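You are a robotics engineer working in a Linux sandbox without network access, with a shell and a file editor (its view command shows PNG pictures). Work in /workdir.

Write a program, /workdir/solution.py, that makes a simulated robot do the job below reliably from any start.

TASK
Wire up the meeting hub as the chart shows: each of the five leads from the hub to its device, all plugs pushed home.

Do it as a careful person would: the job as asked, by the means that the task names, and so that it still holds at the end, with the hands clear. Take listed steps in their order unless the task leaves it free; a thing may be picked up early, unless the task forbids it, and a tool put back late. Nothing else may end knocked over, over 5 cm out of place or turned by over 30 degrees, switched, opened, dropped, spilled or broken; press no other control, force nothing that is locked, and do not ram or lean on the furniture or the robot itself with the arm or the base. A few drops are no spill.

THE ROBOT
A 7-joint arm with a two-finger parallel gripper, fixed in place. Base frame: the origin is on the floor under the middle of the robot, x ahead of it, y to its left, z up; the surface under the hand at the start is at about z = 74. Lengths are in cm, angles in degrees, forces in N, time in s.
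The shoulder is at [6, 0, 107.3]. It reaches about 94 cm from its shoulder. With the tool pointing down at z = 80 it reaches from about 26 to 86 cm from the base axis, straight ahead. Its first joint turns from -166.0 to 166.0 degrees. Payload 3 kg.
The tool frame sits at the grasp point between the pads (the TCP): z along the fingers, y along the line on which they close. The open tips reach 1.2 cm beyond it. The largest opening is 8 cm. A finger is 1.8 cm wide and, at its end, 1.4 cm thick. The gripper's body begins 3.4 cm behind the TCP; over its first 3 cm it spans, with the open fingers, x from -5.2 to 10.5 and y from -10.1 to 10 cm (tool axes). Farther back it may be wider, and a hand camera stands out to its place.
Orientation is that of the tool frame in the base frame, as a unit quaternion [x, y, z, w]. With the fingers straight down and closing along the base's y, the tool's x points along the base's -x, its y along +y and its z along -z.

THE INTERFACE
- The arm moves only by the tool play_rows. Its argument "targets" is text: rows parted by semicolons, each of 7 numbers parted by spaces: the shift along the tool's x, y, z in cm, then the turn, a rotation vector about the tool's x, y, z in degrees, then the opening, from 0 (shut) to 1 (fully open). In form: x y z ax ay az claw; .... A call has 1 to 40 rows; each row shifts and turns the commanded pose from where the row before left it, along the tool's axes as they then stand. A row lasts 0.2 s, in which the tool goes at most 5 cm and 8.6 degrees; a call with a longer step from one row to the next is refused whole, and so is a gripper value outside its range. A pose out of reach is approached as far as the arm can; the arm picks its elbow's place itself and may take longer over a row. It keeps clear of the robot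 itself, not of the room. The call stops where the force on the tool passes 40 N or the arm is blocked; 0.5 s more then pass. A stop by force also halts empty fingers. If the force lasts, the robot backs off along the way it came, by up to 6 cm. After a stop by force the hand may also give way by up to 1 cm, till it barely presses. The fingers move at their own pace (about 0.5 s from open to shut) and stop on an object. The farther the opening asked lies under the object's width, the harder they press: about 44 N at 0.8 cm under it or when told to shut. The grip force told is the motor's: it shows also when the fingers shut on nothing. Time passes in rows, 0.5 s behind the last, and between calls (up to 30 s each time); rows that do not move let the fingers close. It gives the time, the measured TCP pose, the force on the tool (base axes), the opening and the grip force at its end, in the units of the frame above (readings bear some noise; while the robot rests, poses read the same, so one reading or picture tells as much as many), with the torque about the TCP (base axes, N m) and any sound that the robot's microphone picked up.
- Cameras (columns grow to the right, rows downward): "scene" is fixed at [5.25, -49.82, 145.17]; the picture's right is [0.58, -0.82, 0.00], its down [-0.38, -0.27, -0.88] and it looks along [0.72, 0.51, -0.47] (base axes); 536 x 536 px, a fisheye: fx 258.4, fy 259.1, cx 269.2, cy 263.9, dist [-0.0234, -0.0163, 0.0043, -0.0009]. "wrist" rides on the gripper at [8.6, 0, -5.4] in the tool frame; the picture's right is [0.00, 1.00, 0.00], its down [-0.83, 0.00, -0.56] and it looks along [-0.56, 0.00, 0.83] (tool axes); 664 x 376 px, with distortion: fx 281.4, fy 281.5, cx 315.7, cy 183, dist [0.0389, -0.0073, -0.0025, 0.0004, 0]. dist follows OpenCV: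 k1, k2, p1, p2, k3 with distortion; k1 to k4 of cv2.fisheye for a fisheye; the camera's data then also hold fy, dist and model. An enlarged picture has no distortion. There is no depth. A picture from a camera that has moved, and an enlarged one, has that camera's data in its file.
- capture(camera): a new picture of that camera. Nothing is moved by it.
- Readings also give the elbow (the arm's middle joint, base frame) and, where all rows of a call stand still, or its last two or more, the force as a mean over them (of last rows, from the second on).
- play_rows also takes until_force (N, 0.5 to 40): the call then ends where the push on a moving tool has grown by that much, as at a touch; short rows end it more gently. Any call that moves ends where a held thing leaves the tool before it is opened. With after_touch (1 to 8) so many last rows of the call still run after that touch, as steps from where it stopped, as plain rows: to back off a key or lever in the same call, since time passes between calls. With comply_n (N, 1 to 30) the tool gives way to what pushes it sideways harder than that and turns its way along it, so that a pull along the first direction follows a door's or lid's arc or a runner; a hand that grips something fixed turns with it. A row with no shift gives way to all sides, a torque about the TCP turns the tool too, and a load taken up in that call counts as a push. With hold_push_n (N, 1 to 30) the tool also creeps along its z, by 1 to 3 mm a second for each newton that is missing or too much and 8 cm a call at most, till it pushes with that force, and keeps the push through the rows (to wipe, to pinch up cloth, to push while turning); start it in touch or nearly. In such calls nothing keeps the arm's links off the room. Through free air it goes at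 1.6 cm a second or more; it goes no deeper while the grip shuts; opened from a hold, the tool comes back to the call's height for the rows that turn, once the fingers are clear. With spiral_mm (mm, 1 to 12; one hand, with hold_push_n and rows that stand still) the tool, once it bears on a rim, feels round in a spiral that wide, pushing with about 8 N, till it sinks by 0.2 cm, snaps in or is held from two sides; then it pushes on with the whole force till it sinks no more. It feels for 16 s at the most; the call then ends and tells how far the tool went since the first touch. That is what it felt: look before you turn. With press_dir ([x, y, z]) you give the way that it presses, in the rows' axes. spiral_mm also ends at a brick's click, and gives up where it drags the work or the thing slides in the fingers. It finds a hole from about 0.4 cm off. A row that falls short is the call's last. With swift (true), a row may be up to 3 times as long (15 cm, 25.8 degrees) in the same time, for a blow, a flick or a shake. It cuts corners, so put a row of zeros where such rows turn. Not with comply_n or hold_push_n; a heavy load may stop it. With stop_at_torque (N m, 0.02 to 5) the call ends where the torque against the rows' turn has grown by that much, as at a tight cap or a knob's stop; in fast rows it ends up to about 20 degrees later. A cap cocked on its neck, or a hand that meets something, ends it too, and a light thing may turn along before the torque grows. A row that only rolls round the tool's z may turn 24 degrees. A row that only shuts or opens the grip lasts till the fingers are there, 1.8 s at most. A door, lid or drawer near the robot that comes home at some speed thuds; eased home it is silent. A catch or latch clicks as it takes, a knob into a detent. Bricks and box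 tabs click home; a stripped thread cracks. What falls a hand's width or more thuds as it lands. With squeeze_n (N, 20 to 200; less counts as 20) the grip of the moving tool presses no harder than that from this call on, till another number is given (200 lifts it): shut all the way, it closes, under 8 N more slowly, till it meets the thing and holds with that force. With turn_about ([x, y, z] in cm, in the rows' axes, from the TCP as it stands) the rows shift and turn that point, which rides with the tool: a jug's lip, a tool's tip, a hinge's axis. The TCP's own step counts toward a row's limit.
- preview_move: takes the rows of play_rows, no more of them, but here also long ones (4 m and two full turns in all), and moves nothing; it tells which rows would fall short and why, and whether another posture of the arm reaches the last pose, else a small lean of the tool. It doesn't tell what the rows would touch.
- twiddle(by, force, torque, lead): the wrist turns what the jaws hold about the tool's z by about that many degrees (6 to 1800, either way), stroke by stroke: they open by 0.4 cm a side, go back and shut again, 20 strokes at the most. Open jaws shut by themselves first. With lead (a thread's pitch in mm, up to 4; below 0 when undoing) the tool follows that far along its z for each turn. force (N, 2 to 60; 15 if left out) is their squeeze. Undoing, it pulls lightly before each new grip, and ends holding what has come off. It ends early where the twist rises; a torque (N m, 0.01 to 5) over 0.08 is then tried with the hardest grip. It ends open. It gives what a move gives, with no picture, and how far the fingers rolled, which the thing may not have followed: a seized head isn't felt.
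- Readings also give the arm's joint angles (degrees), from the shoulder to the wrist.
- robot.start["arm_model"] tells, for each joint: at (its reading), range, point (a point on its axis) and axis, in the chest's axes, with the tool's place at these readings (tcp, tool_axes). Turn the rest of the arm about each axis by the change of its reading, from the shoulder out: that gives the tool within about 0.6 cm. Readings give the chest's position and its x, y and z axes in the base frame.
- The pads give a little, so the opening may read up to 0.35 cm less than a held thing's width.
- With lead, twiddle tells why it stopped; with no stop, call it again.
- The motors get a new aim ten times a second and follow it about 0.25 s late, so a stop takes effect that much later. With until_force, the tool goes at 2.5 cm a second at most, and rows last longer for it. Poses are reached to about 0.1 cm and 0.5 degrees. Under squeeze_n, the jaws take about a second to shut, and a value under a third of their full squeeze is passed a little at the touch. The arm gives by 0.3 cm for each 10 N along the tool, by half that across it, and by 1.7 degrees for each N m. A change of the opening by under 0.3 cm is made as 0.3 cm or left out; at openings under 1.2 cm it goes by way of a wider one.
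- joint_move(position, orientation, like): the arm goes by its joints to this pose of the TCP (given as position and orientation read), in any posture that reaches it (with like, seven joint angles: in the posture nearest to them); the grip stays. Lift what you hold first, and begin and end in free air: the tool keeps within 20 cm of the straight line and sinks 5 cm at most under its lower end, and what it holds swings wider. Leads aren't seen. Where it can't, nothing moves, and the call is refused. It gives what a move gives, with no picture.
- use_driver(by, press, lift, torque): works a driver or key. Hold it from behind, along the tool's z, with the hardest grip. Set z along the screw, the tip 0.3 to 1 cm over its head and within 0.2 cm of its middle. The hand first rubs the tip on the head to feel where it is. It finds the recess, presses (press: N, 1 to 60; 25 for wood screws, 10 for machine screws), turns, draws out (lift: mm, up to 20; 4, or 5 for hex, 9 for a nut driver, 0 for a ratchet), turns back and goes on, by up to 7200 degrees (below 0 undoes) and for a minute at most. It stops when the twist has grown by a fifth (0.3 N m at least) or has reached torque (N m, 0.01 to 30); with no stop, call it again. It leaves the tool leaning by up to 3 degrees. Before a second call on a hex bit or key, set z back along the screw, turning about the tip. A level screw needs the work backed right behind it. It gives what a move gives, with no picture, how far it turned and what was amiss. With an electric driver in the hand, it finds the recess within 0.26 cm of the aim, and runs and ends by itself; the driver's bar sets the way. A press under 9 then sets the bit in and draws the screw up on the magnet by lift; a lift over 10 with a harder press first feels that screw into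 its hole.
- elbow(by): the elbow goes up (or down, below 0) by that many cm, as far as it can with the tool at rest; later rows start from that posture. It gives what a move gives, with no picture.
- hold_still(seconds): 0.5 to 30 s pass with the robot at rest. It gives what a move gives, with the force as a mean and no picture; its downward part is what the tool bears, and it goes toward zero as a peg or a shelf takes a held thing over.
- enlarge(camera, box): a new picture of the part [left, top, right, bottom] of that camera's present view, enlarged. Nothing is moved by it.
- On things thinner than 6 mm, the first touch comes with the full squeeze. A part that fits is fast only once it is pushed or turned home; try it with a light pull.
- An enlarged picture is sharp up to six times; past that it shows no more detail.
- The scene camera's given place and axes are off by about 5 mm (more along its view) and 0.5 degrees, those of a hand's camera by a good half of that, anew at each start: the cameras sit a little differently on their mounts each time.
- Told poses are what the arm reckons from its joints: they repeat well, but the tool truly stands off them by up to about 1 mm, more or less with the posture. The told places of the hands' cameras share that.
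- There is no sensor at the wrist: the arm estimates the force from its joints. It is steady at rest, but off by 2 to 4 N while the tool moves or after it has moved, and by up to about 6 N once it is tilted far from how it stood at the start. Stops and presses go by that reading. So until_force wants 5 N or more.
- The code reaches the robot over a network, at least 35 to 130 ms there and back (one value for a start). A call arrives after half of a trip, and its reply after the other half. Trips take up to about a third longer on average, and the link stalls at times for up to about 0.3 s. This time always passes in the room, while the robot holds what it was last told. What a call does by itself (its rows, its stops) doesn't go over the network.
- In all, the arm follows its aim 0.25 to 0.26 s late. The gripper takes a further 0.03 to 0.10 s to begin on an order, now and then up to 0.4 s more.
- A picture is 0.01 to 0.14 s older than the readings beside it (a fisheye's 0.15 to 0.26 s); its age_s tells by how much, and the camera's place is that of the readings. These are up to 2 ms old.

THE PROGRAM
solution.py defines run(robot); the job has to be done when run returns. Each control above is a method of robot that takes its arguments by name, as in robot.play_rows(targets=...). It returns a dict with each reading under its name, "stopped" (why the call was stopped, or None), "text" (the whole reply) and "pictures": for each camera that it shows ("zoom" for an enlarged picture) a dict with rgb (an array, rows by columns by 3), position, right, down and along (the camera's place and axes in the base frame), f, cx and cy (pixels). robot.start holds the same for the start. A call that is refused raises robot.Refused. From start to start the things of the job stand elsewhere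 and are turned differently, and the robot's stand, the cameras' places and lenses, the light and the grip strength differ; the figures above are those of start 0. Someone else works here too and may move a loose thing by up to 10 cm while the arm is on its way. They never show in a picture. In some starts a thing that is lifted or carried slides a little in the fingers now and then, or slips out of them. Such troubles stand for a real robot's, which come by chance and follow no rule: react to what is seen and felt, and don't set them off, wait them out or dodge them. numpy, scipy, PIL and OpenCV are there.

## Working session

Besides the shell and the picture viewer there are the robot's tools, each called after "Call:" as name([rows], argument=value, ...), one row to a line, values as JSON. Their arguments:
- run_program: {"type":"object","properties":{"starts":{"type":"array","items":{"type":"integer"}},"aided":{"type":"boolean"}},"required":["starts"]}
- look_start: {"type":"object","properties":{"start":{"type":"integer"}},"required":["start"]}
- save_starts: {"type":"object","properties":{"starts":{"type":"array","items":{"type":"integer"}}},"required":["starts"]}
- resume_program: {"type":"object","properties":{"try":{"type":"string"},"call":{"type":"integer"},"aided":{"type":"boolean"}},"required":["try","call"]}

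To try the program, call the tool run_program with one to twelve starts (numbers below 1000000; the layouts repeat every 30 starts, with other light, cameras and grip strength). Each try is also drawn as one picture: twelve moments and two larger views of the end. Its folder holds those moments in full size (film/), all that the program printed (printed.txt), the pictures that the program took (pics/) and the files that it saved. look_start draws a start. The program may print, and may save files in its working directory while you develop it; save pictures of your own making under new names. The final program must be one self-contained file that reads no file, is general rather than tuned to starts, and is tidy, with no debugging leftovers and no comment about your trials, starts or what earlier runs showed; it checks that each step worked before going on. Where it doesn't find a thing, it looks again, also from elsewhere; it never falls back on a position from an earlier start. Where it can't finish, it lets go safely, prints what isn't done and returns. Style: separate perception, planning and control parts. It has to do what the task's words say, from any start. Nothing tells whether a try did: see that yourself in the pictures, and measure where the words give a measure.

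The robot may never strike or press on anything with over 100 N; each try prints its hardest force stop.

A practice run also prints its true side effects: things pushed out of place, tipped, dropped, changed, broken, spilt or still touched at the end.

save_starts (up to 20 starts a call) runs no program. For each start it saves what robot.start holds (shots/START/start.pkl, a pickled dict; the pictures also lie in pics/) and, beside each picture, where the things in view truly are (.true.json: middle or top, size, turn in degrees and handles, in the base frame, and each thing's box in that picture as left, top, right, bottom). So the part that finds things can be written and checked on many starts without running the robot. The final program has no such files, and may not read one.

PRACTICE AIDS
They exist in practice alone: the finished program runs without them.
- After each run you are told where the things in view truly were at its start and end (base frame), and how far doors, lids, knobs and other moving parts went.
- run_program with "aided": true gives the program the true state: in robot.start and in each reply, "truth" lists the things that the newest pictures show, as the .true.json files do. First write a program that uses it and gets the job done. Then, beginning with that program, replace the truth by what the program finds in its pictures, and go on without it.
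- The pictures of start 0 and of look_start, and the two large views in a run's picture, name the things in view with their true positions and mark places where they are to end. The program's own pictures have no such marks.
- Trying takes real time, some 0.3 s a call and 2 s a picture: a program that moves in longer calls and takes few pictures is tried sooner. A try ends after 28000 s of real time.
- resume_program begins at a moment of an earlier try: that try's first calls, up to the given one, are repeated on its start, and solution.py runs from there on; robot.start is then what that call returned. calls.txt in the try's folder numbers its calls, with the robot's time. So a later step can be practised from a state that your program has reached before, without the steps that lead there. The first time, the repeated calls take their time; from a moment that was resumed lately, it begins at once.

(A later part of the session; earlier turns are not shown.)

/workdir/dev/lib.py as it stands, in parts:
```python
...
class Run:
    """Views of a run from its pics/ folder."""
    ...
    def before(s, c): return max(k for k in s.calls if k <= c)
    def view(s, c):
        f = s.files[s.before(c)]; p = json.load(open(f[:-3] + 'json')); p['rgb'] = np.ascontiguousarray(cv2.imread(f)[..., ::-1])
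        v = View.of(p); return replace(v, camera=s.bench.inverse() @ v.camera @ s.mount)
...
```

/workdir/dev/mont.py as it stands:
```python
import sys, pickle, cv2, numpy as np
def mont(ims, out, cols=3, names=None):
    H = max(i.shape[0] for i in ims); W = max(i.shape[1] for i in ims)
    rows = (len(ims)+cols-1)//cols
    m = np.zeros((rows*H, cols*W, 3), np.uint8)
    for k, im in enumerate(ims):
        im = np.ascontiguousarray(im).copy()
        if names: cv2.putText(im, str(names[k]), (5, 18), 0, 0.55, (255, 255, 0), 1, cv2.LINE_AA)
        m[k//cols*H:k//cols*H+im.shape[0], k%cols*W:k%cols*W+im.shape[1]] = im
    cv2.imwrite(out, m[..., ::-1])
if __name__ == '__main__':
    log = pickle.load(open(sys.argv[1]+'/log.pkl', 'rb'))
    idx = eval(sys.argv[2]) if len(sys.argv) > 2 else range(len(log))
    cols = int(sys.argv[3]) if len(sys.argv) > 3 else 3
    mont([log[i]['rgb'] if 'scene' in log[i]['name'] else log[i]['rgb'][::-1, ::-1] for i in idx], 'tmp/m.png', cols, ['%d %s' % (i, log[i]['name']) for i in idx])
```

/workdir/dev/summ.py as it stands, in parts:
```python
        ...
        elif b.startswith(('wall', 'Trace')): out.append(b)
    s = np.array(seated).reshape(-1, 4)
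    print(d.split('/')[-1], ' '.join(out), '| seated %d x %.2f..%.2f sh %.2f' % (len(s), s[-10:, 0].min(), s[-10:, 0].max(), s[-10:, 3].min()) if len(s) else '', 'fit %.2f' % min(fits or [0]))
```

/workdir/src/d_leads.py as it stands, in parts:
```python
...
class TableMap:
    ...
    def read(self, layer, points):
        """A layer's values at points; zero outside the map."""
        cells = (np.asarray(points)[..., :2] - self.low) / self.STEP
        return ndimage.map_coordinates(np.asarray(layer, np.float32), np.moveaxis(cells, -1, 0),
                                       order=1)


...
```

```bash
cd /workdir/dev; cat >> tail.py <<'E'
_print = print
def print(*a, **k):
    if k or not str(a[0]).startswith('Trouble'): _print(*a, **k)
E
python summ.py 017 | sed -E 's/( [0-9]+:gD(~[a-z]+)* <[0-9]+ the fingers came down on something>){4,}/ .../; s/( [0-9]+:gD <[0-9]+ neither[a-z ]+>){4,}/ .../'; for s in 181 199 194 238; do grep "passed its limit" ../runs/017_start$s/replies.txt | sed -E 's/\| t:.*position/ /; s/\| wrist_force.*joint angles//; s/\| joints allow.*stopped//; s/the force on the tool passed its limit//; s/\(the readings.*//' | awk 'NR<=7'; done
```

```text
017_start181 62:oD+ 103:gH+ 143:yH+ 181:oH <181 neither its plug nor its cord can be taken> 196:yD+ 235:rD+ 276:wD+ 317:gD <325 the fingers came down on something> 342:rH~drag 366:rH+ 405:gD <413 the fingers came down on something> 429:oH+ 466:wH~drag 491:wH+ ... 1127:gD <1138 stopped in row 2: F changed by a> 1155:gD <1174 the plug is not seen as it should sit in the fingers> <1191 there is no way to look at a place> <1199 there is no way to look at a place> <1207 there is no way to look at a place> <1215 there is no way to look at a place> wall 2150 cpu 104  fit 0.37
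017_start194 58:yD+ 97:gH+ 140:rD+ 182:yH+ 218:gD+ 261:wH+ 304:rH+ 341:wD+ 384:oH?~drag <395 stopped in row 28: F changed by > 416:oD?~drag 443:oD+ 483:oH~drag 507:oH+ wall 1380 cpu 43 | seated 10 x -0.10..0.09 sh 0.82 fit 0.53
017_start199 60:yD+ 104:gH+ 142:oD?~drag 171:oD+ 208:rD+ 251:oH+ 293:yH+ 334:wH+ 379:wD+ 425:gD+ 466:rH?~drag 491:rH~drag <501 the fingers closed to 0.0 cm, not on what was meant> 517:rH~drag <528 stopped in row 25: F changed by > 544:rH~move 576:rH+ wall 1551 cpu 50 | seated 10 x 0.07..0.17 sh 0.84 fit 0.57
017_start200 58:oD+ 102:gH+ 142:rD+ 183:oH+ 224:wD+ 264:gD+ 306:rH+ 347:wH+ 392:yD?~drag 422:yD+ 469:yH?~drag 498:yH+ wall 1303 cpu 43 | seated 10 x 0.03..0.12 sh 0.78 fit 0.44
017_start210 63:oH+ 102:gH+ 142:oD+ 185:yD+ 222:rD+ 265:wH+ 305:wD+ 345:gD+ 387:rH?~drag <398 stopped in row 7: F changed by a> 413:yH <421 stopped in row 3: F changed by a> 438:yH+ 477:rH?~drag <488 stopped in row 7: F changed by a> 506:rH?~drag <516 stopped in row 7: F changed by a> 534:rH?~drag <545 stopped in row 7: F changed by a> 563:rH?~drag 593:rH+ wall 1495 cpu 53 | seated 10 x 0.00..0.16 sh 0.62 fit 0.52
017_start227 66:oD+ 106:wH+ 144:oH+ 184:yD+ 221:rD <223 refused> <226 stopped in row 3: the arm was blocked (arm near the > 245:rH+ 282:wD+ 321:rD+ 361:yH~move <368 stopped in row 3: F changed by a> 388:yH <395 the fingers closed to 1.63 cm, not on what was meant> 411:gH?~drag 439:gH+ 486:gD?~drag 516:gD+ 560:yH~move 589:yH+ wall 1402 cpu 52 | seated 10 x -0.01..0.14 sh 0.78 fit 0.48
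017_start233 59:wH+ 99:rD+ 144:rH+ 184:wD+ 227:oH+ 263:oD+ 307:yD+ 350:gH?~drag 379:gH+ 423:gD? <423 neither its plug nor its cord can be taken> 437:yH?~drag 465:yH+ 502:gD? <502 neither its plug nor its cord can be taken> 518:gD? <518 neither its plug nor its cord can be taken> 534:gD? <534 neither its plug nor its cord can be taken> 550:gD? <550 neither its plug nor its cord can be taken> 566:gD? <566 neither its plug nor its cord can be taken> 582:gD? <582 neither its plug nor its cord can be taken> 598:gD? <598 neither its plug nor its cord can be taken> 614:gD? <614 neither its plug nor its cord can be taken> 630:gD? <630 neither its plug nor its cord can be taken> 646:gD? <646 neither its plug nor its cord can be taken> 662:gD? <662 neither its plug nor its cord can be taken> 678:gD? <678 neither its plug nor its cord can be taken> 694:gD? <694 neither its plug nor its cord can be taken> 710:gD? <710 neither its plug nor its cord can be taken> 726:gD? <726 neither its plug nor its cord can be taken> 742:gD? <742 neither its plug nor its cord can be taken> 758:gD? <758 neither its plug nor its cord can be taken> 774:gD? <774 neither its plug nor its cord can be taken> 790:gD? <790 neither its plug nor its cord can be taken> 806:gD? <806 neither its plug nor its cord can be taken> 822:gD? <822 neither its plug nor its cord can be taken> 838:gD? <838 neither its plug nor its cord can be taken> 854:gD? <854 neither its plug nor its cord can be taken> 870:gD? <870 neither its plug nor its cord can be taken> 886:gD? <886 neither its plug nor its cord can be taken> 902:gD? <902 neither its plug nor its cord can be taken> 918:gD? <918 neither its plug nor its cord can be taken> 934:gD? <934 neither its plug nor its cord can be taken> 950:gD? <950 neither its plug nor its cord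 can be taken> 966:gD? <966 neither its plug nor its cord can be taken> 982:gD? <982 neither its plug nor its cord can be taken> 998:gD? <998 neither its plug nor its cord can be taken> 1014:gD? <1014 neither its plug nor its cord can be taken> 1030:gD? <1030 neither its plug nor its cord can be taken> 1046:gD? <1046 neither its plug nor its cord can be taken> 1062:gD? <1062 neither its plug nor its cord can be taken> 1078:gD? <1078 neither its plug nor its cord can be taken> 1094:gD? <1094 neither its plug nor its cord can be taken> 1110:gD? <1110 neither its plug nor its cord can be taken> 1126:gD? <1126 neither its plug nor its cord can be taken> 1142:gD? <1142 neither its plug nor its cord can be taken> 1158:gD? <1158 neither its plug nor its cord can be taken> 1174:gD? <1174 neither its plug nor its cord can be taken> 1190:gD? <1190 neither its plug nor its cord can be taken> 1206:gD? <1206 neither its plug nor its cord can be taken> 1222:gD? <1222 neither its plug nor its cord can be taken> 1238:gD? <1238 neither its plug nor its cord can be taken> 1254:gD? <1254 neither its plug nor its cord can be taken> wall 1800 cpu 135  fit 0.54
017_start238 58:oD+ 102:yH+ 138:wH+ 178:rD+ 219:yD+ 260:wD+ 299:rH+ 336:oH <343 stopped in row 3: F passed its l> 359:gH?~drag <379 there is no way to look at a place> 395:gH+ 433:gD?~drag 461:gD+ 504:oH <511 a pose was not reached> 528:oH~drag 557:oH+ wall 1396 cpu 50 | seated 10 x -0.03..0.13 sh 0.82 fit 0.50
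1140 play_rows {} 6  : [62.24, 28.01, 78.32] : [30.5, 38.4, -4.2, 123.6, -2.5, -8.2, 9.4]  in row 5:  at 43 N 
1188 joint_move {} 1  : [54.09, 38.85, 88.38] : [46.0, 24.6, -7.2, 115.8, 4.8, 35.7, 35.1] | stops so far: 2, the hardest at 51 N | stopped:  at 51 N 
1189 joint_move {} 1  : [52.6, 38.3, 88.13] : [44.9, 22.9, -5.7, 118.9, 6.3, 34.5, 31.4] | stops so far: 3, the hardest at 51 N | stopped:  at 48 N 
1190 joint_move {} 1  : [50.26, 36.8, 88.03] : [44.3, 18.6, -4.4, 127.0, 5.4, 27.7, 25.2] | stops so far: 4, the hardest at 51 N | stopped:  at 50 N 
1191 joint_move {} 1  : [47.29, 34.27, 87.17] : [48.0, 14.2, -8.5, 139.9, -9.1, 11.4, 29.2] | stops so far: 5, the hardest at 51 N | stopped:  at 51 N 
1193 play_rows {} 5  : [48.16, 33.68, 88.91] : [45.0, 11.9, -6.2, 139.7, -2.7, 13.5, 21.6]  in row 2:  at 48 N 
1195 joint_move {} 1  : [51.32, 35.88, 89.96] : [39.4, 17.3, -1.1, 124.6, 2.7, 33.9, 25.8] | stops so far: 7, the hardest at 62 N | stopped:  at 62 N 
560 play_rows {'until_force': 7} 12  : [49.1, 16.43, 75.23] : [21.0, 26.5, -0.1, 141.8, 0.0, 11.8, 20.8]  in row 12:  at 40 N 
399 joint_move {} 1  : [46.12, 31.18, 85.44] : [40.3, 15.2, -2.1, 135.2, -3.0, 30.7, -2.7] | stops so far: 1, the hardest at 59 N | stopped:  at 59 N 
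400 joint_move {} 1  : [46.46, 31.27, 85.54] : [40.5, 15.4, -2.4, 134.9, -3.8, 30.4, -0.8] | stops so far: 2, the hardest at 63 N | stopped:  at 63 N 
401 joint_move {} 1  : [46.93, 31.29, 85.48] : [40.2, 15.7, -2.5, 135.0, -3.8, 28.9, -0.9] | stops so far: 3, the hardest at 63 N | stopped:  at 48 N 
402 joint_move {} 1  : [47.14, 31.3, 85.1] : [39.2, 16.1, -1.8, 135.2, -2.9, 27.5, -2.7] | stops so far: 4, the hardest at 63 N | stopped:  at 58 N 
343 play_rows {} 3  : [63.49, -1.94, 78.68] : [-10.3, 31.5, 7.9, 129.5, 3.7, 4.9, -21.9]  in row 3:  at 54 N 
375 joint_move {} 1  : [53.72, 30.93, 86.57] : [32.7, 23.4, 0.0, 117.9, 1.3, 45.4, 37.7] | stops so far: 2, the hardest at 67 N | stopped:  at 67 N 
376 joint_move {} 1  : [54.01, 31.24, 86.7] : [33.9, 24.1, -0.7, 116.5, -0.1, 46.8, 41.2] | stops so far: 3, the hardest at 67 N | stopped:  at 49 N 
377 joint_move {} 1  : [53.82, 31.17, 86.52] : [34.6, 24.0, -1.2, 117.0, -1.4, 46.5, 42.5] | stops so far: 4, the hardest at 67 N | stopped:  at 47 N 
378 joint_move {} 1  : [53.04, 30.9, 86.24] : [36.4, 22.6, -2.2, 120.2, -5.8, 42.8, 44.6] | stops so far: 5, the hardest at 67 N | stopped:  at 60 N 
379 joint_move {} 1  : [52.53, 30.33, 85.62] : [43.8, 21.3, -8.9, 125.2, -12.4, 35.5, 48.0] | stops so far: 6, the hardest at 67 N | stopped:  at 48 N 
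381 play_rows {} 6  : [52.82, 29.68, 89.71] : [44.8, 17.4, -9.8, 123.0, -14.2, 44.6, 52.6]  in row 3:  at 58 N 
```

```bash
cd /workdir/dev; python - <<'E'
s=open('summ.py').read()
s=s.replace("    s = np.array(seated)", "    if len(out) > 36: out = out[:30] + ['...'] + out[-5:]\n    s = np.array(seated)")
open('summ.py','w').write(s)
E
ls ../runs/017_start181 ../runs/017_start181/film | tr '\n' ' '; ls ../runs/017_start181/pics | wc -l; awk '$1>=366 && $1<=375' ../runs/017_start238/replies.txt | sed -E 's/\| t:.*position//; s/\| joint angles.*//; s/\| mean force[^|]*//' | cut -c1-200
```

```text
../runs/017_start181: calls.txt film film.png log00.pkl log01.pkl log02.pkl notes.txt pics printed.txt replies.txt solution.py  ../runs/017_start181/film: 00_0s.png 01_48s.png 02_97s.png 03_159s.png 04_253s.png 05_403s.png 06_559s.png 07_729s.png 08_900s.png 09_1107s.png 10_1363s.png 11_1630s.png 584
366 play_rows {} 4 : [62.22, 22.18, 76.86] | wrist_force: [-0.6, -1.0, -0.6] | gripper_width: 1.5 | grip_force: 0.0 
367 play_rows {'until_force': 7} 4 : [62.24, 22.17, 75.59] | wrist_force: [-0.9, -0.6, 0.9] | gripper_width: 1.5 | grip_force: 0.1 
368 play_rows {'until_force': 6} 10 : [62.23, 22.17, 75.24] | wrist_force: [0.0, -0.7, 1.1] | gripper_width: 1.47 | grip_force: 0.1 
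369 play_rows {'squeeze_n': 20} 3 : [62.23, 22.17, 75.24] | wrist_force: [0.4, -0.5, 0.5] | gripper_width: 0.32 | grip_force: 18.7 
370 play_rows {'until_force': 8} 30 : [49.63, 21.83, 76.58] | wrist_force: [3.8, 1.0, -0.5] | gripper_width: 0.32 | grip_force: 18.7 
371 play_rows {'until_force': 7} 2 : [49.64, 21.84, 75.59] | wrist_force: [3.7, 0.0, -0.4] | gripper_width: 0.32 | grip_force: 19.0 
372 play_rows {} 3 : [49.77, 21.88, 75.66] | wrist_force: [1.0, -0.5, -0.9] | gripper_width: 1.44 | grip_force: 0.0 
373 play_rows {} 7 : [49.81, 21.82, 81.98] | wrist_force: [11.2, 2.3, -4.8] | gripper_width: 1.5 | grip_force: 0.2 
374 play_rows {} 3 : [50.13, 21.85, 81.96] | wrist_force: [0.9, -0.9, -1.5] | gripper_width: 6.02 | grip_force: 0.0 
375 joint_move {} 1 : [53.72, 30.93, 86.57] | wrist_force: [14.3, -13.9, -14.7] | gripper_width: 5.98 | grip_force: 0.0 
```

View /workdir/runs/017_start181/film.png

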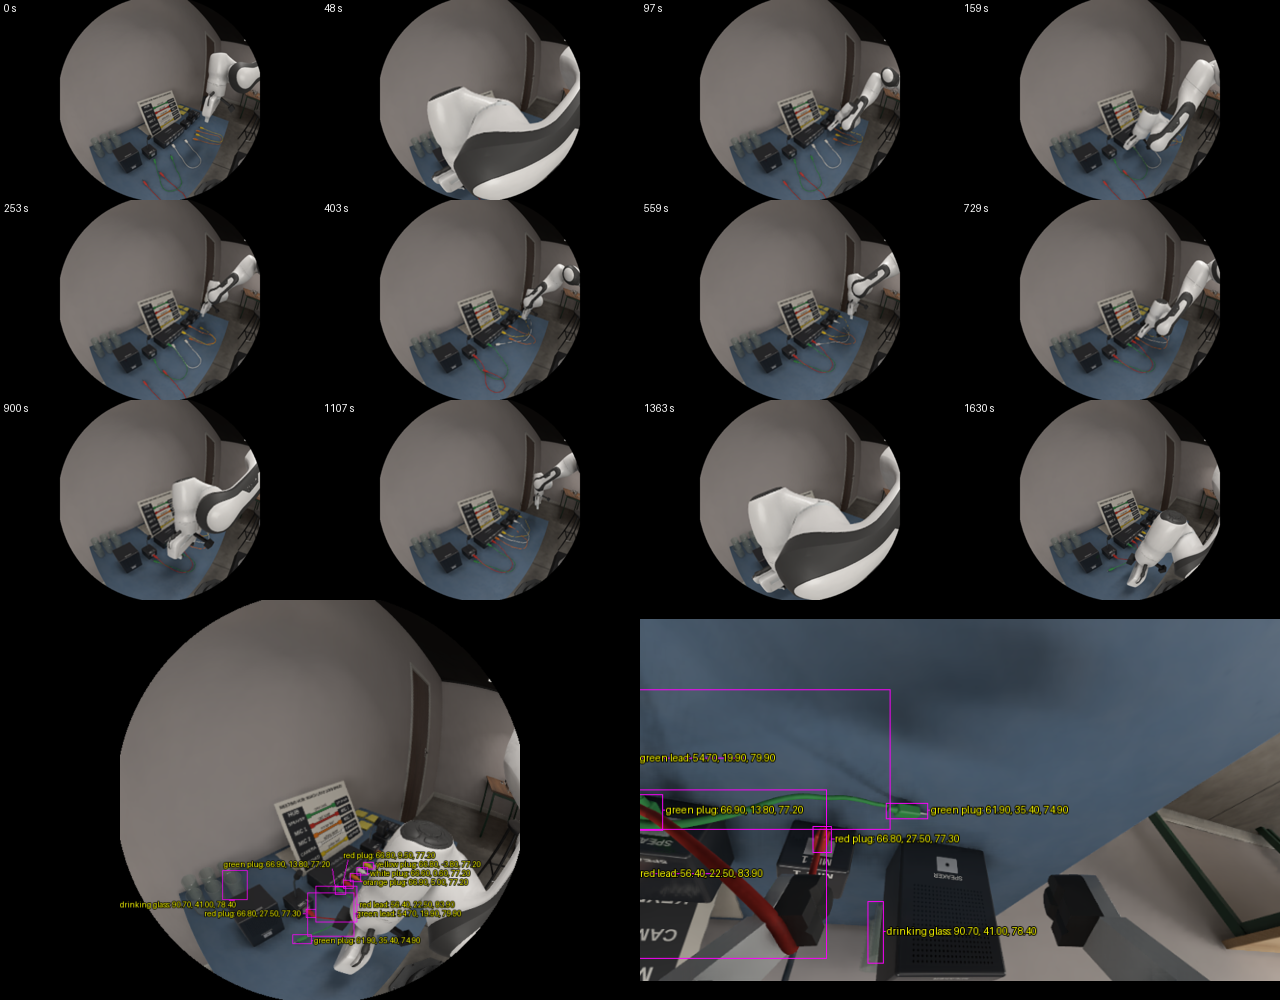

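```bash
cd /workdir/dev && python - <<'E'
from lib import *
ims=[];names=[]
for s,cs in (('181',(317,1120,1127,1155,1171,1173)),('238',(352,359,388)),('194',(384,409,416))):
    r=Run(s)
    for c in cs:
        ims.append(cv2.resize(r.view(c).rgb[::-1,::-1],None,fx=.72,fy=.72,interpolation=cv2.INTER_AREA)); names.append('%s@%d'%(s,r.before(c)))
mont(ims,'/workdir/tmp/m.png',3,names)
E
awk '($1>=1137 && $1<=1142) || ($1>=1175 && $1<=1189)' ../runs/017_start181/replies.txt | sed -E 's/\| t:.*position//; s/\| grip_force.*//; s/\| mean force[^|]*//; s/wrist_force/F/; s/gripper_width/w/' | cut -c1-200;  awk '($1>=394 && $1<=406)' ../runs/017_start194/replies.txt | sed -E 's/\| t:.*position//; s/\| grip_force.*//; s/\| mean force[^|]*//; s/wrist_force/F/; s/gripper_width/w/' | cut -c1-200
```

```text
1137 play_rows {'squeeze_n': 200} 3 : [63.16, 28.38, 75.95] | F: [1.5, -2.2, -0.3] | w: 1.08 
1138 play_rows {'until_force': 8} 8 : [62.78, 28.12, 76.42] | F: [0.0, -1.9, -3.8] | w: 1.08 
1139 play_rows {} 3 : [62.7, 28.31, 76.46] | F: [-2.0, 0.1, -5.4] | w: 1.95 
1140 play_rows {} 6 : [62.24, 28.01, 78.32] | F: [-2.5, -3.1, -7.7] | w: 1.98 
1141 play_rows {} 3 : [62.22, 27.98, 78.3] | F: [1.1, -0.9, -1.1] | w: 8.0 
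1142 joint_move {} 1 : [55.95, 35.52, 87.28] | F: [2.1, -1.3, -0.7] | w: 8.0 
1175 play_rows {'until_force': 8} 2 : [60.57, 36.55, 81.04] | F: [1.1, -1.6, 0.5] | w: 1.08 
1176 joint_move {} 1 : [60.16, 36.57, 81.23] | F: [1.5, -1.8, -1.4] | w: 1.08 
1177 joint_move {} 1 : [59.63, 36.56, 81.44] | F: [1.8, -3.3, -2.0] | w: 1.08 
1178 joint_move {} 1 : [58.87, 36.6, 81.84] | F: [2.3, -2.7, -1.2] | w: 1.08 
1179 play_rows {'until_force': 8} 2 : [58.87, 36.59, 81.81] | F: [2.8, -2.5, -1.3] | w: 1.08 
1180 joint_move {} 1 : [59.49, 36.62, 81.38] | F: [1.7, -2.5, -0.4] | w: 1.08 
1181 joint_move {} 1 : [59.76, 36.61, 81.23] | F: [1.4, -2.3, -1.1] | w: 1.08 
1182 joint_move {} 1 : [59.99, 36.62, 80.97] | F: [0.9, -1.3, -0.7] | w: 1.08 
1183 play_rows {'until_force': 7} 11 : [60.09, 36.6, 75.92] | F: [2.0, -2.3, 1.5] | w: 1.08 
1184 play_rows {} 3 : [60.08, 36.6, 75.91] | F: [1.7, -2.4, 0.3] | w: 1.98 
1185 play_rows {} 6 : [59.98, 36.62, 81.96] | F: [0.6, -3.1, -1.2] | w: 1.98 
1186 play_rows {} 3 : [60.06, 36.56, 82.02] | F: [0.3, -1.3, -0.6] | w: 8.0 
1187 joint_move {} 1 : [55.19, 39.26, 88.48] | F: [11.5, -11.2, -13.9] | w: 8.0 
1188 joint_move {} 1 : [54.09, 38.85, 88.38] | F: [11.1, -10.6, -13.0] | w: 8.0 
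1189 joint_move {} 1 : [52.6, 38.3, 88.13] | F: [11.5, -8.6, -11.5] | w: 8.0 
394 play_rows {'squeeze_n': 20} 3 : [46.62, 40.88, 75.26] | F: [0.6, -0.2, 1.2] | w: 0.29 
395 play_rows {'until_force': 8} 35 : [38.78, 33.72, 76.68] | F: [2.5, 3.0, 0.3] | w: 0.29 
396 play_rows {} 3 : [38.8, 33.6, 76.59] | F: [2.8, 2.8, 0.9] | w: 1.43 
397 play_rows {} 6 : [38.93, 33.72, 81.88] | F: [7.7, 8.1, -3.7] | w: 1.45 
398 play_rows {} 3 : [39.35, 33.81, 81.73] | F: [7.9, -1.4, -0.6] | w: 3.72 
399 joint_move {} 1 : [46.12, 31.18, 85.44] | F: [4.2, 29.7, -16.5] | w: 3.78 
400 joint_move {} 1 : [46.46, 31.27, 85.54] | F: [2.6, 25.2, -12.8] | w: 3.76 
401 joint_move {} 1 : [46.93, 31.29, 85.48] | F: [0.3, 22.1, -12.2] | w: 3.74 
402 joint_move {} 1 : [47.14, 31.3, 85.1] | F: [-1.4, 19.4, -11.1] | w: 3.78 
403 joint_move {} 1 : [54.45, 3.55, 88.12] | F: [-1.5, -1.2, 0.7] | w: 3.74 
405 joint_move {} 1 : [47.89, 16.31, 91.97] | F: [-0.6, 0.1, 0.5] | w: 3.74 
406 joint_move {} 1 : [41.36, 28.97, 95.94] | F: [1.1, 0.3, 0.0] | w: 3.74 
```

View /workdir/tmp/m.png

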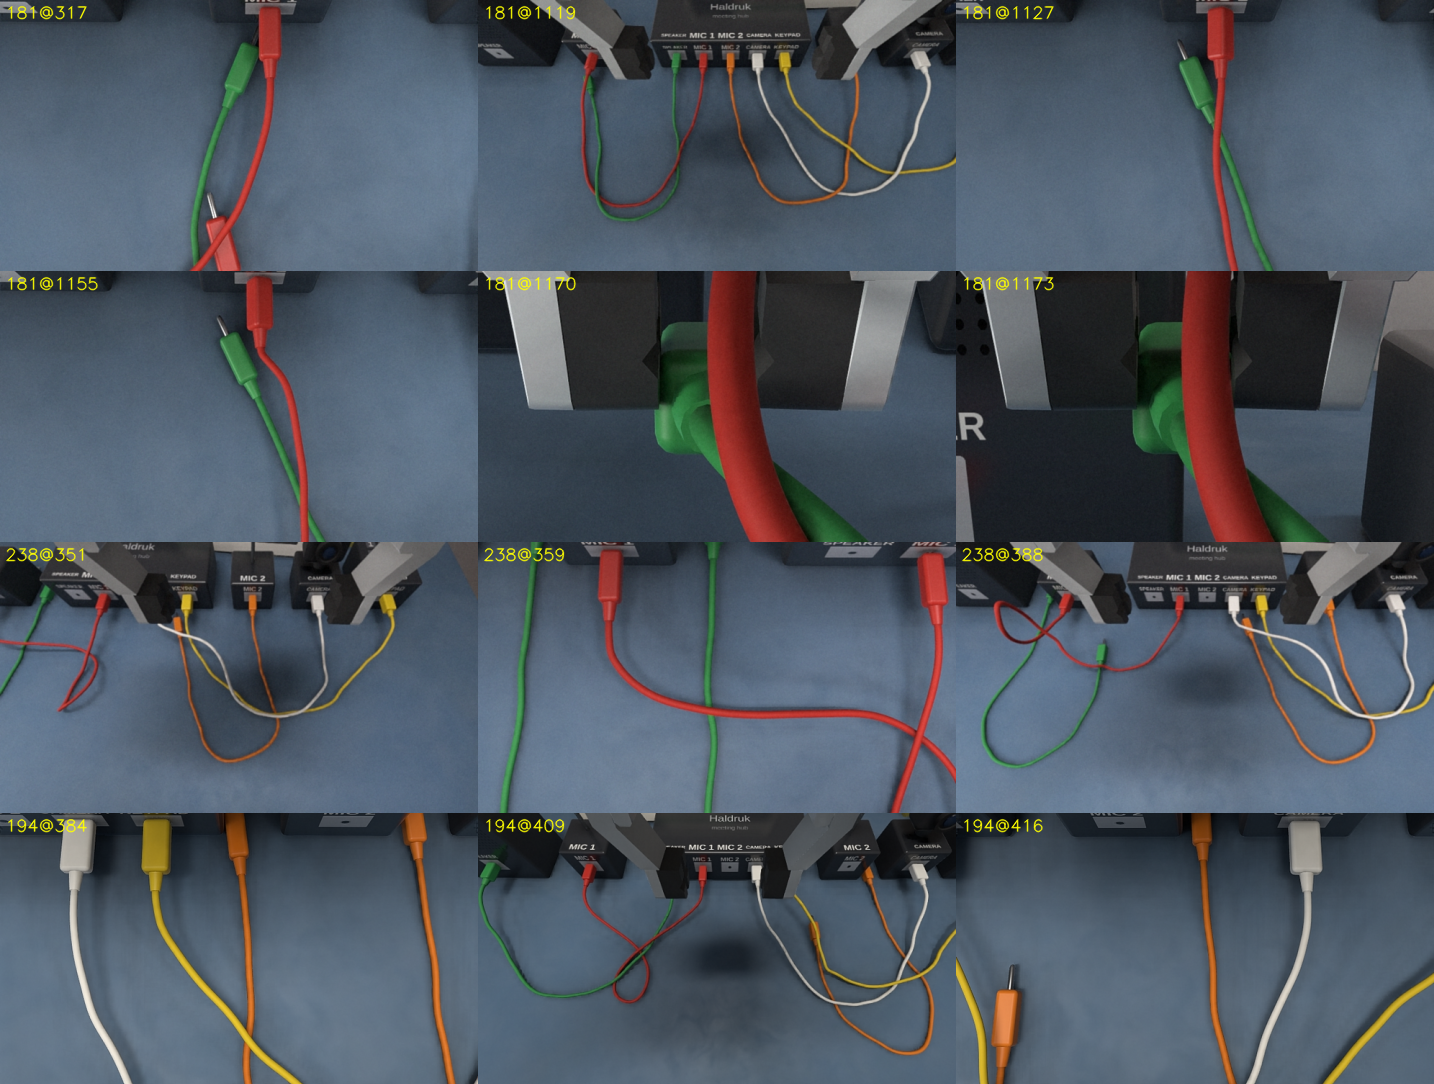

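```bash
cd /workdir/dev && cat > pm.py <<'E'
# pm.py "start:call,call start:call" cols scale
from lib import *
ims=[];names=[]; sc=float(sys.argv[3])
for part in sys.argv[1].split():
    s,cs=part.split(':'); r=Run(s)
    for c in map(int,cs.split(',')):
        ims.append(cv2.resize(r.view(c).rgb[::-1,::-1],None,fx=sc,fy=sc,interpolation=cv2.INTER_AREA)); names.append('%s@%d'%(s,r.before(c)))
mont(ims,'/workdir/tmp/m.png',int(sys.argv[2]),names)
E
python pm.py "233:50,416,423 210:55,380,387,413 227:361,388 199:466,491,517" 3 0.72; grep -h "END\|drag" ../runs/017_start233/notes.txt | sed -n '10p;14p'; grep -h "drag" ../runs/017_start{210,199}/notes.txt
```

```text
[379 510s] END the green lead at the hub [-4.4 16.8  0.6] 7 0
[465 623s] END the yellow lead at the hub [ -8.4 -20.1   0.6] -6 0
[387 564s] drag 12.2 [-13.   29.    1.2] -36 [-22.5  37.3   1.2] -20
[477 694s] drag 11.7 [-12.6  28.9   1.2] -33 [-22.1  37.1   1.2] -20
[506 734s] drag 11.7 [-12.6  28.9   1.2] -33 [-22.1  37.1   1.2] -20
[534 774s] drag 11.7 [-12.6  28.9   1.2] -35 [-22.1  37.1   1.2] -20
[563 816s] drag 12.2 [-13.3  25.9   1.2] 15 [-22.5  37.3   1.2] -20
[142 179s] drag 4.7 [ -6.4 -12.1   1.2] 7 [-16.3 -11.5   1.2] 0
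[466 675s] drag 3.7 [-17.6  18.7   1.2] 173 [-20.8  11.9   1.2] -90
[491 714s] drag 5.2 [-6.3 25.7  1.2] 7 [-19.5  22.2   1.2] 0
[517 749s] drag 7.7 [-7.8 15.5  1.2] 43 [-22.   22.2   1.2] -20
```

View /workdir/tmp/m.png

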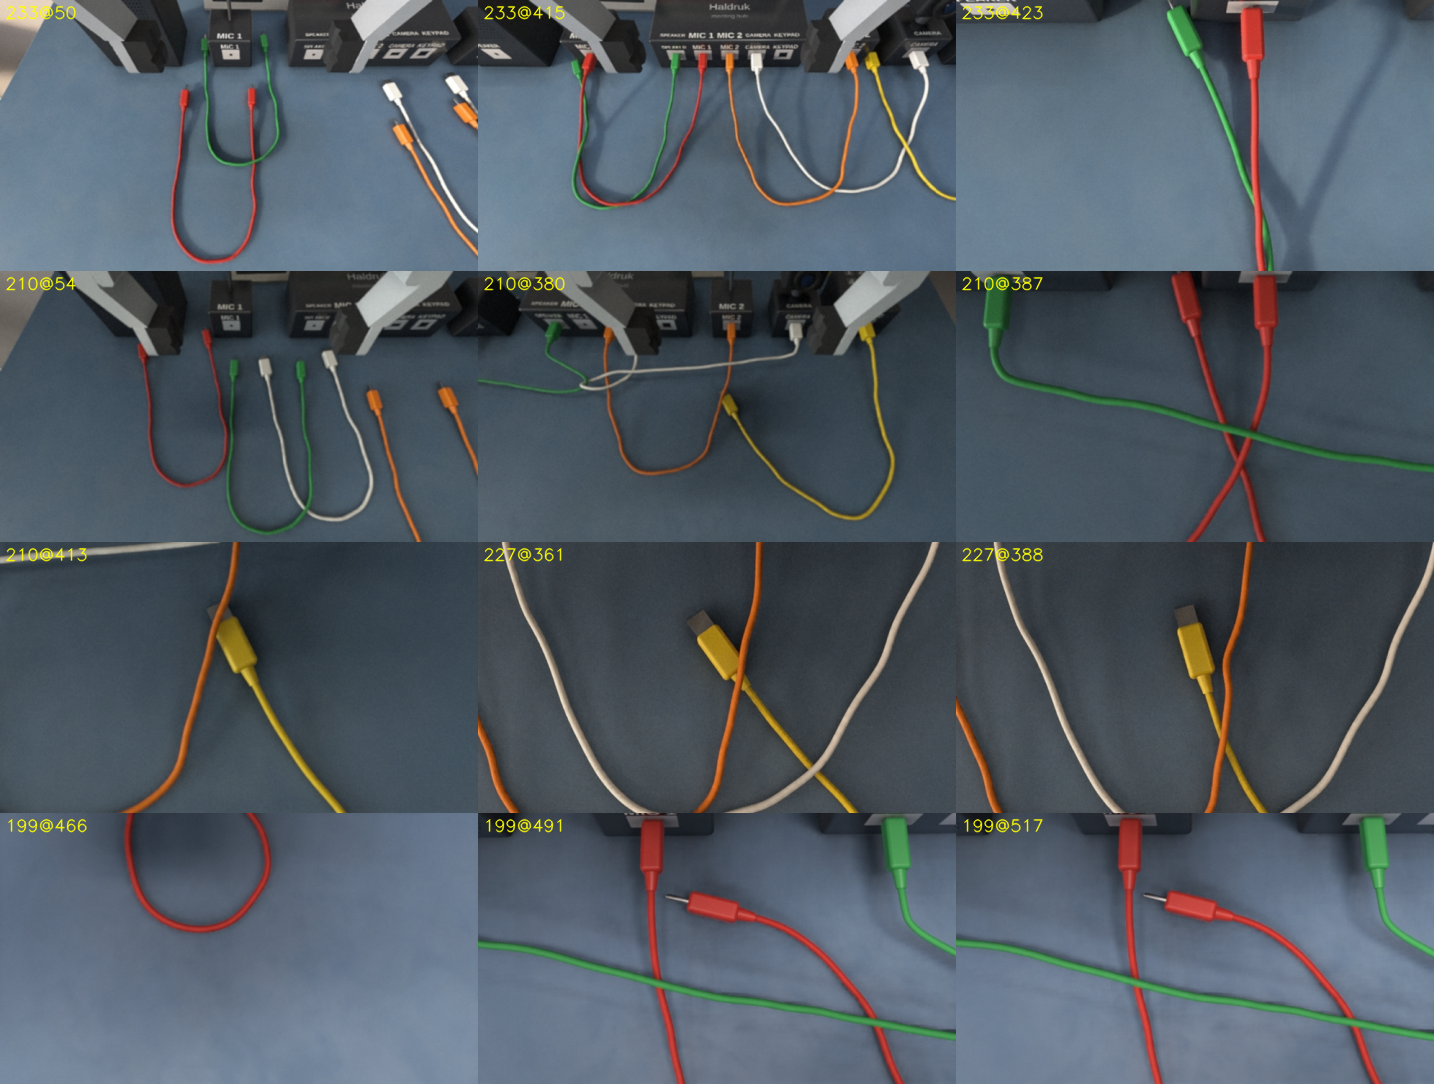

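```bash
cd /workdir && ls && wc -l src/*.py dev/*.py && cat build.sh && cat src/a_head.py
```

```text
build.sh
dev
pics
runs
shots
solution.py
src
start0
tmp
   188 src/a_head.py
   188 src/b_sockets.py
    80 src/c_chart.py
   269 src/d_leads.py
   414 src/e_plan.py
   156 src/f_control.py
   458 src/g_job.py
    47 dev/ba0.py
    49 dev/base.py
    29 dev/e1.py
    31 dev/e2.py
    57 dev/e3.py
    11 dev/e4.py
    58 dev/e5.py
    10 dev/ed.py
   120 dev/edit1.py
   515 dev/edit2.py
    10 dev/ends.py
    23 dev/geo.py
    18 dev/held.py
    36 dev/k1.py
    11 dev/k2.py
    31 dev/k3.py
    15 dev/k4.py
     8 dev/k5.py
     6 dev/k6.py
    53 dev/lib.py
    21 dev/m1.py
    10 dev/m2.py
    15 dev/mont.py
     3 dev/pics.py
     8 dev/pm.py
     7 dev/show.py
    22 dev/summ.py
    12 dev/t1.py
    16 dev/t10.py
     3 dev/t11.py
    18 dev/t12.py
    12 dev/t13.py
    17 dev/t2.py
    40 dev/t3.py
    28 dev/t4.py
    26 dev/t5.py
    11 dev/t6.py
    17 dev/t7.py
    18 dev/t8.py
    19 dev/t9.py
    40 dev/tail.py
  3254 total
#!/bin/sh
cd /workdir && cat src/*.py dev/tail.py > solution.py && echo "$1" >> solution.py && python -m py_compile solution.py && rm -rf __pycache__
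"""Wire up the meeting hub as its chart shows.

Lengths are in cm, angles in degrees, forces in N. Once the row of sockets has been found, all
poses are in the bench frame: x into the sockets (0 on their faces), y to the left, z up from
the table top.

Parts: geometry, perception, planning, control, and the job that ties them together.
"""
from collections import Counter
from contextlib import suppress
from dataclasses import dataclass, field, replace
from itertools import product

import cv2
import numpy as np
from scipy import ndimage, sparse
from scipy.optimize import least_squares, linear_sum_assignment, minimize
from scipy.sparse.csgraph import connected_components, dijkstra
from scipy.spatial import ConvexHull
from scipy.spatial.transform import Rotation


@dataclass(frozen=True)
class PlugKind:
    width: float
    height: float
    tip: float          # length of the metal tip
    hole: tuple         # width and height of the socket's hole


JACK = PlugKind(1.2, 1.2, 1.4, (0.47, 0.47))
USB = PlugKind(1.7, 1.0, 0.9, (1.32, 0.57))
NETWORK = PlugKind(1.5, 1.3, 1.3, (1.29, 0.90))
LEADS = {"red": JACK, "orange": JACK, "green": JACK, "white": USB, "yellow": NETWORK}
COLOURS = list(LEADS)

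BODY_LENGTH = 3.0       # a plug's moulded body
CORD_WIDTH = 0.45
PLATE = (2.8, 2.0)      # the light plate round a socket
SOCKET_HEIGHT = 3.2     # above the table
TABLE_Z = 74.0          # in the base frame, roughly

X, Y, Z = np.eye(3)


class Trouble(Exception):
    """A step did not work."""


# ======================================================================================
# Geometry
# ======================================================================================

def turn(axis, degrees):
    return Rotation.from_rotvec(np.radians(degrees) * np.asarray(axis, float)).as_matrix()


def direction(heading):
    return turn(Z, heading) @ X


def heading_of(vector):
    return float(np.degrees(np.arctan2(vector[1], vector[0])))


def wrapped(degrees):
    return (degrees + 180.0) % 360.0 - 180.0


def squared(axes):
    """The rotation matrix nearest to three axes that are told with few digits."""
    return Rotation.from_matrix(np.transpose(axes)).as_matrix()


def hand_axes(heading, lean):
    """Tool axes with the fingers down, tipped forward by `lean`, the camera behind them."""
    return turn(Z, heading) @ turn(Y, -lean) @ np.diag([-1.0, 1.0, -1.0])


@dataclass(frozen=True)
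class Pose:
    at: np.ndarray = field(default_factory=lambda: np.zeros(3))
    axes: np.ndarray = field(default_factory=lambda: np.eye(3))

    def __matmul__(self, other):
        return Pose(self.place(other.at), self.axes @ other.axes)

    def inverse(self):
        return Pose(-self.axes.T @ self.at, self.axes.T)

    def place(self, points):
        """Points given in this pose's own axes, in its parent frame."""
        return np.asarray(points, float) @ self.axes.T + self.at

    def local(self, points):
        return (np.asarray(points, float) - self.at) @ self.axes

    def shifted(self, by):
        return Pose(self.at + np.asarray(by, float), self.axes)

    def toward(self, other, share):
        spin = Rotation.from_matrix(self.axes.T @ other.axes).as_rotvec()
        return Pose(self.at + share * (other.at - self.at),
                    self.axes @ Rotation.from_rotvec(share * spin).as_matrix())

    @property
    def heading(self):
        return heading_of(self.axes[:, 0])


def small_pose(numbers):
    """A pose from three shifts and a rotation vector in degrees."""
    return Pose(np.array(numbers[:3], float),
                Rotation.from_rotvec(numbers[3:6], degrees=True).as_matrix())


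@dataclass
class View:
    """A picture with its camera; the camera's axes are right, down and along."""
    rgb: np.ndarray
    camera: Pose
    focal: np.ndarray
    centre: np.ndarray
    distortion: np.ndarray

    @staticmethod
    def of(picture):
        return View(np.asarray(picture["rgb"]),
                    Pose(np.array(picture["position"], float),
                         squared([picture["right"], picture["down"], picture["along"]])),
                    np.array([picture["f"], picture.get("fy", picture["f"])], float),
                    np.array([picture["cx"], picture["cy"]], float) - 0.5,
                    np.array(picture.get("dist", np.zeros(5)), float))

    @property
    def grey(self):
        return self.rgb.astype(np.float32).mean(axis=2)

    def project(self, points):
        """Pixels of points; those beside or behind the camera land far outside the picture."""
        q = self.camera.local(points)
        depth = np.maximum(q[..., 2], 1e-3)
        x, y = np.clip(q[..., 0] / depth, -1.8, 1.8), np.clip(q[..., 1] / depth, -1.8, 1.8)
        k1, k2, p1, p2, k3 = self.distortion
        r2 = x * x + y * y
        gain = 1 + r2 * (k1 + r2 * (k2 + r2 * k3))
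        bent = np.stack([x * gain + 2 * p1 * x * y + p2 * (r2 + 2 * x * x),
                         y * gain + 2 * p2 * x * y + p1 * (r2 + 2 * y * y)], axis=-1)
        return np.where(q[..., 2:] > 1e-3, bent * self.focal + self.centre, -1e4)

    def sees(self, points, margin=2):
        pixels, size = self.project(points), np.array(self.rgb.shape[1::-1])
        return np.all((pixels >= margin) & (pixels <= size - 1 - margin), axis=-1)

    def rays(self, pixels):
        matrix = np.array([[self.focal[0], 0, self.centre[0]], [0, self.focal[1], self.centre[1]],
                           [0, 0, 1]])
        flat = cv2.undistortPoints(np.asarray(pixels, float).reshape(-1, 1, 2), matrix,
                                   self.distortion).reshape(-1, 2)
        return np.column_stack([flat, np.ones(len(flat))]) @ self.camera.axes.T

    def hit(self, pixels, point, normal):
        """Where the pixels' rays meet a plane."""
        rays = self.rays(pixels)
        reach = (np.asarray(point) - self.camera.at) @ normal / (rays @ normal)
        return self.camera.at + rays * reach[:, None]

    def sample(self, image, points):
        """Values of an image of this view at a two-dimensional array of points."""
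        return sample_pixels(image, self.project(points))


def sample_pixels(image, pixels):
    pixels = pixels.astype(np.float32)
    return cv2.remap(image, pixels[..., 0], pixels[..., 1], cv2.INTER_LINEAR,
                     borderMode=cv2.BORDER_REPLICATE)


def patch(centre, right, down, size, step):
    """A grid of points on a rectangle, laid out like a picture's pixels."""
    across, along = (np.arange(-s / 2 + step / 2, s / 2, step) for s in size)
    return centre + across[None, :, None] * right + along[:, None, None] * down


def rectangle(centre, right, down, size):
    signs = np.array([[-1, -1], [1, -1], [1, 1], [-1, 1]]) * np.array(size) / 2
    return centre + signs[:, :1] * right + signs[:, 1:] * down
```

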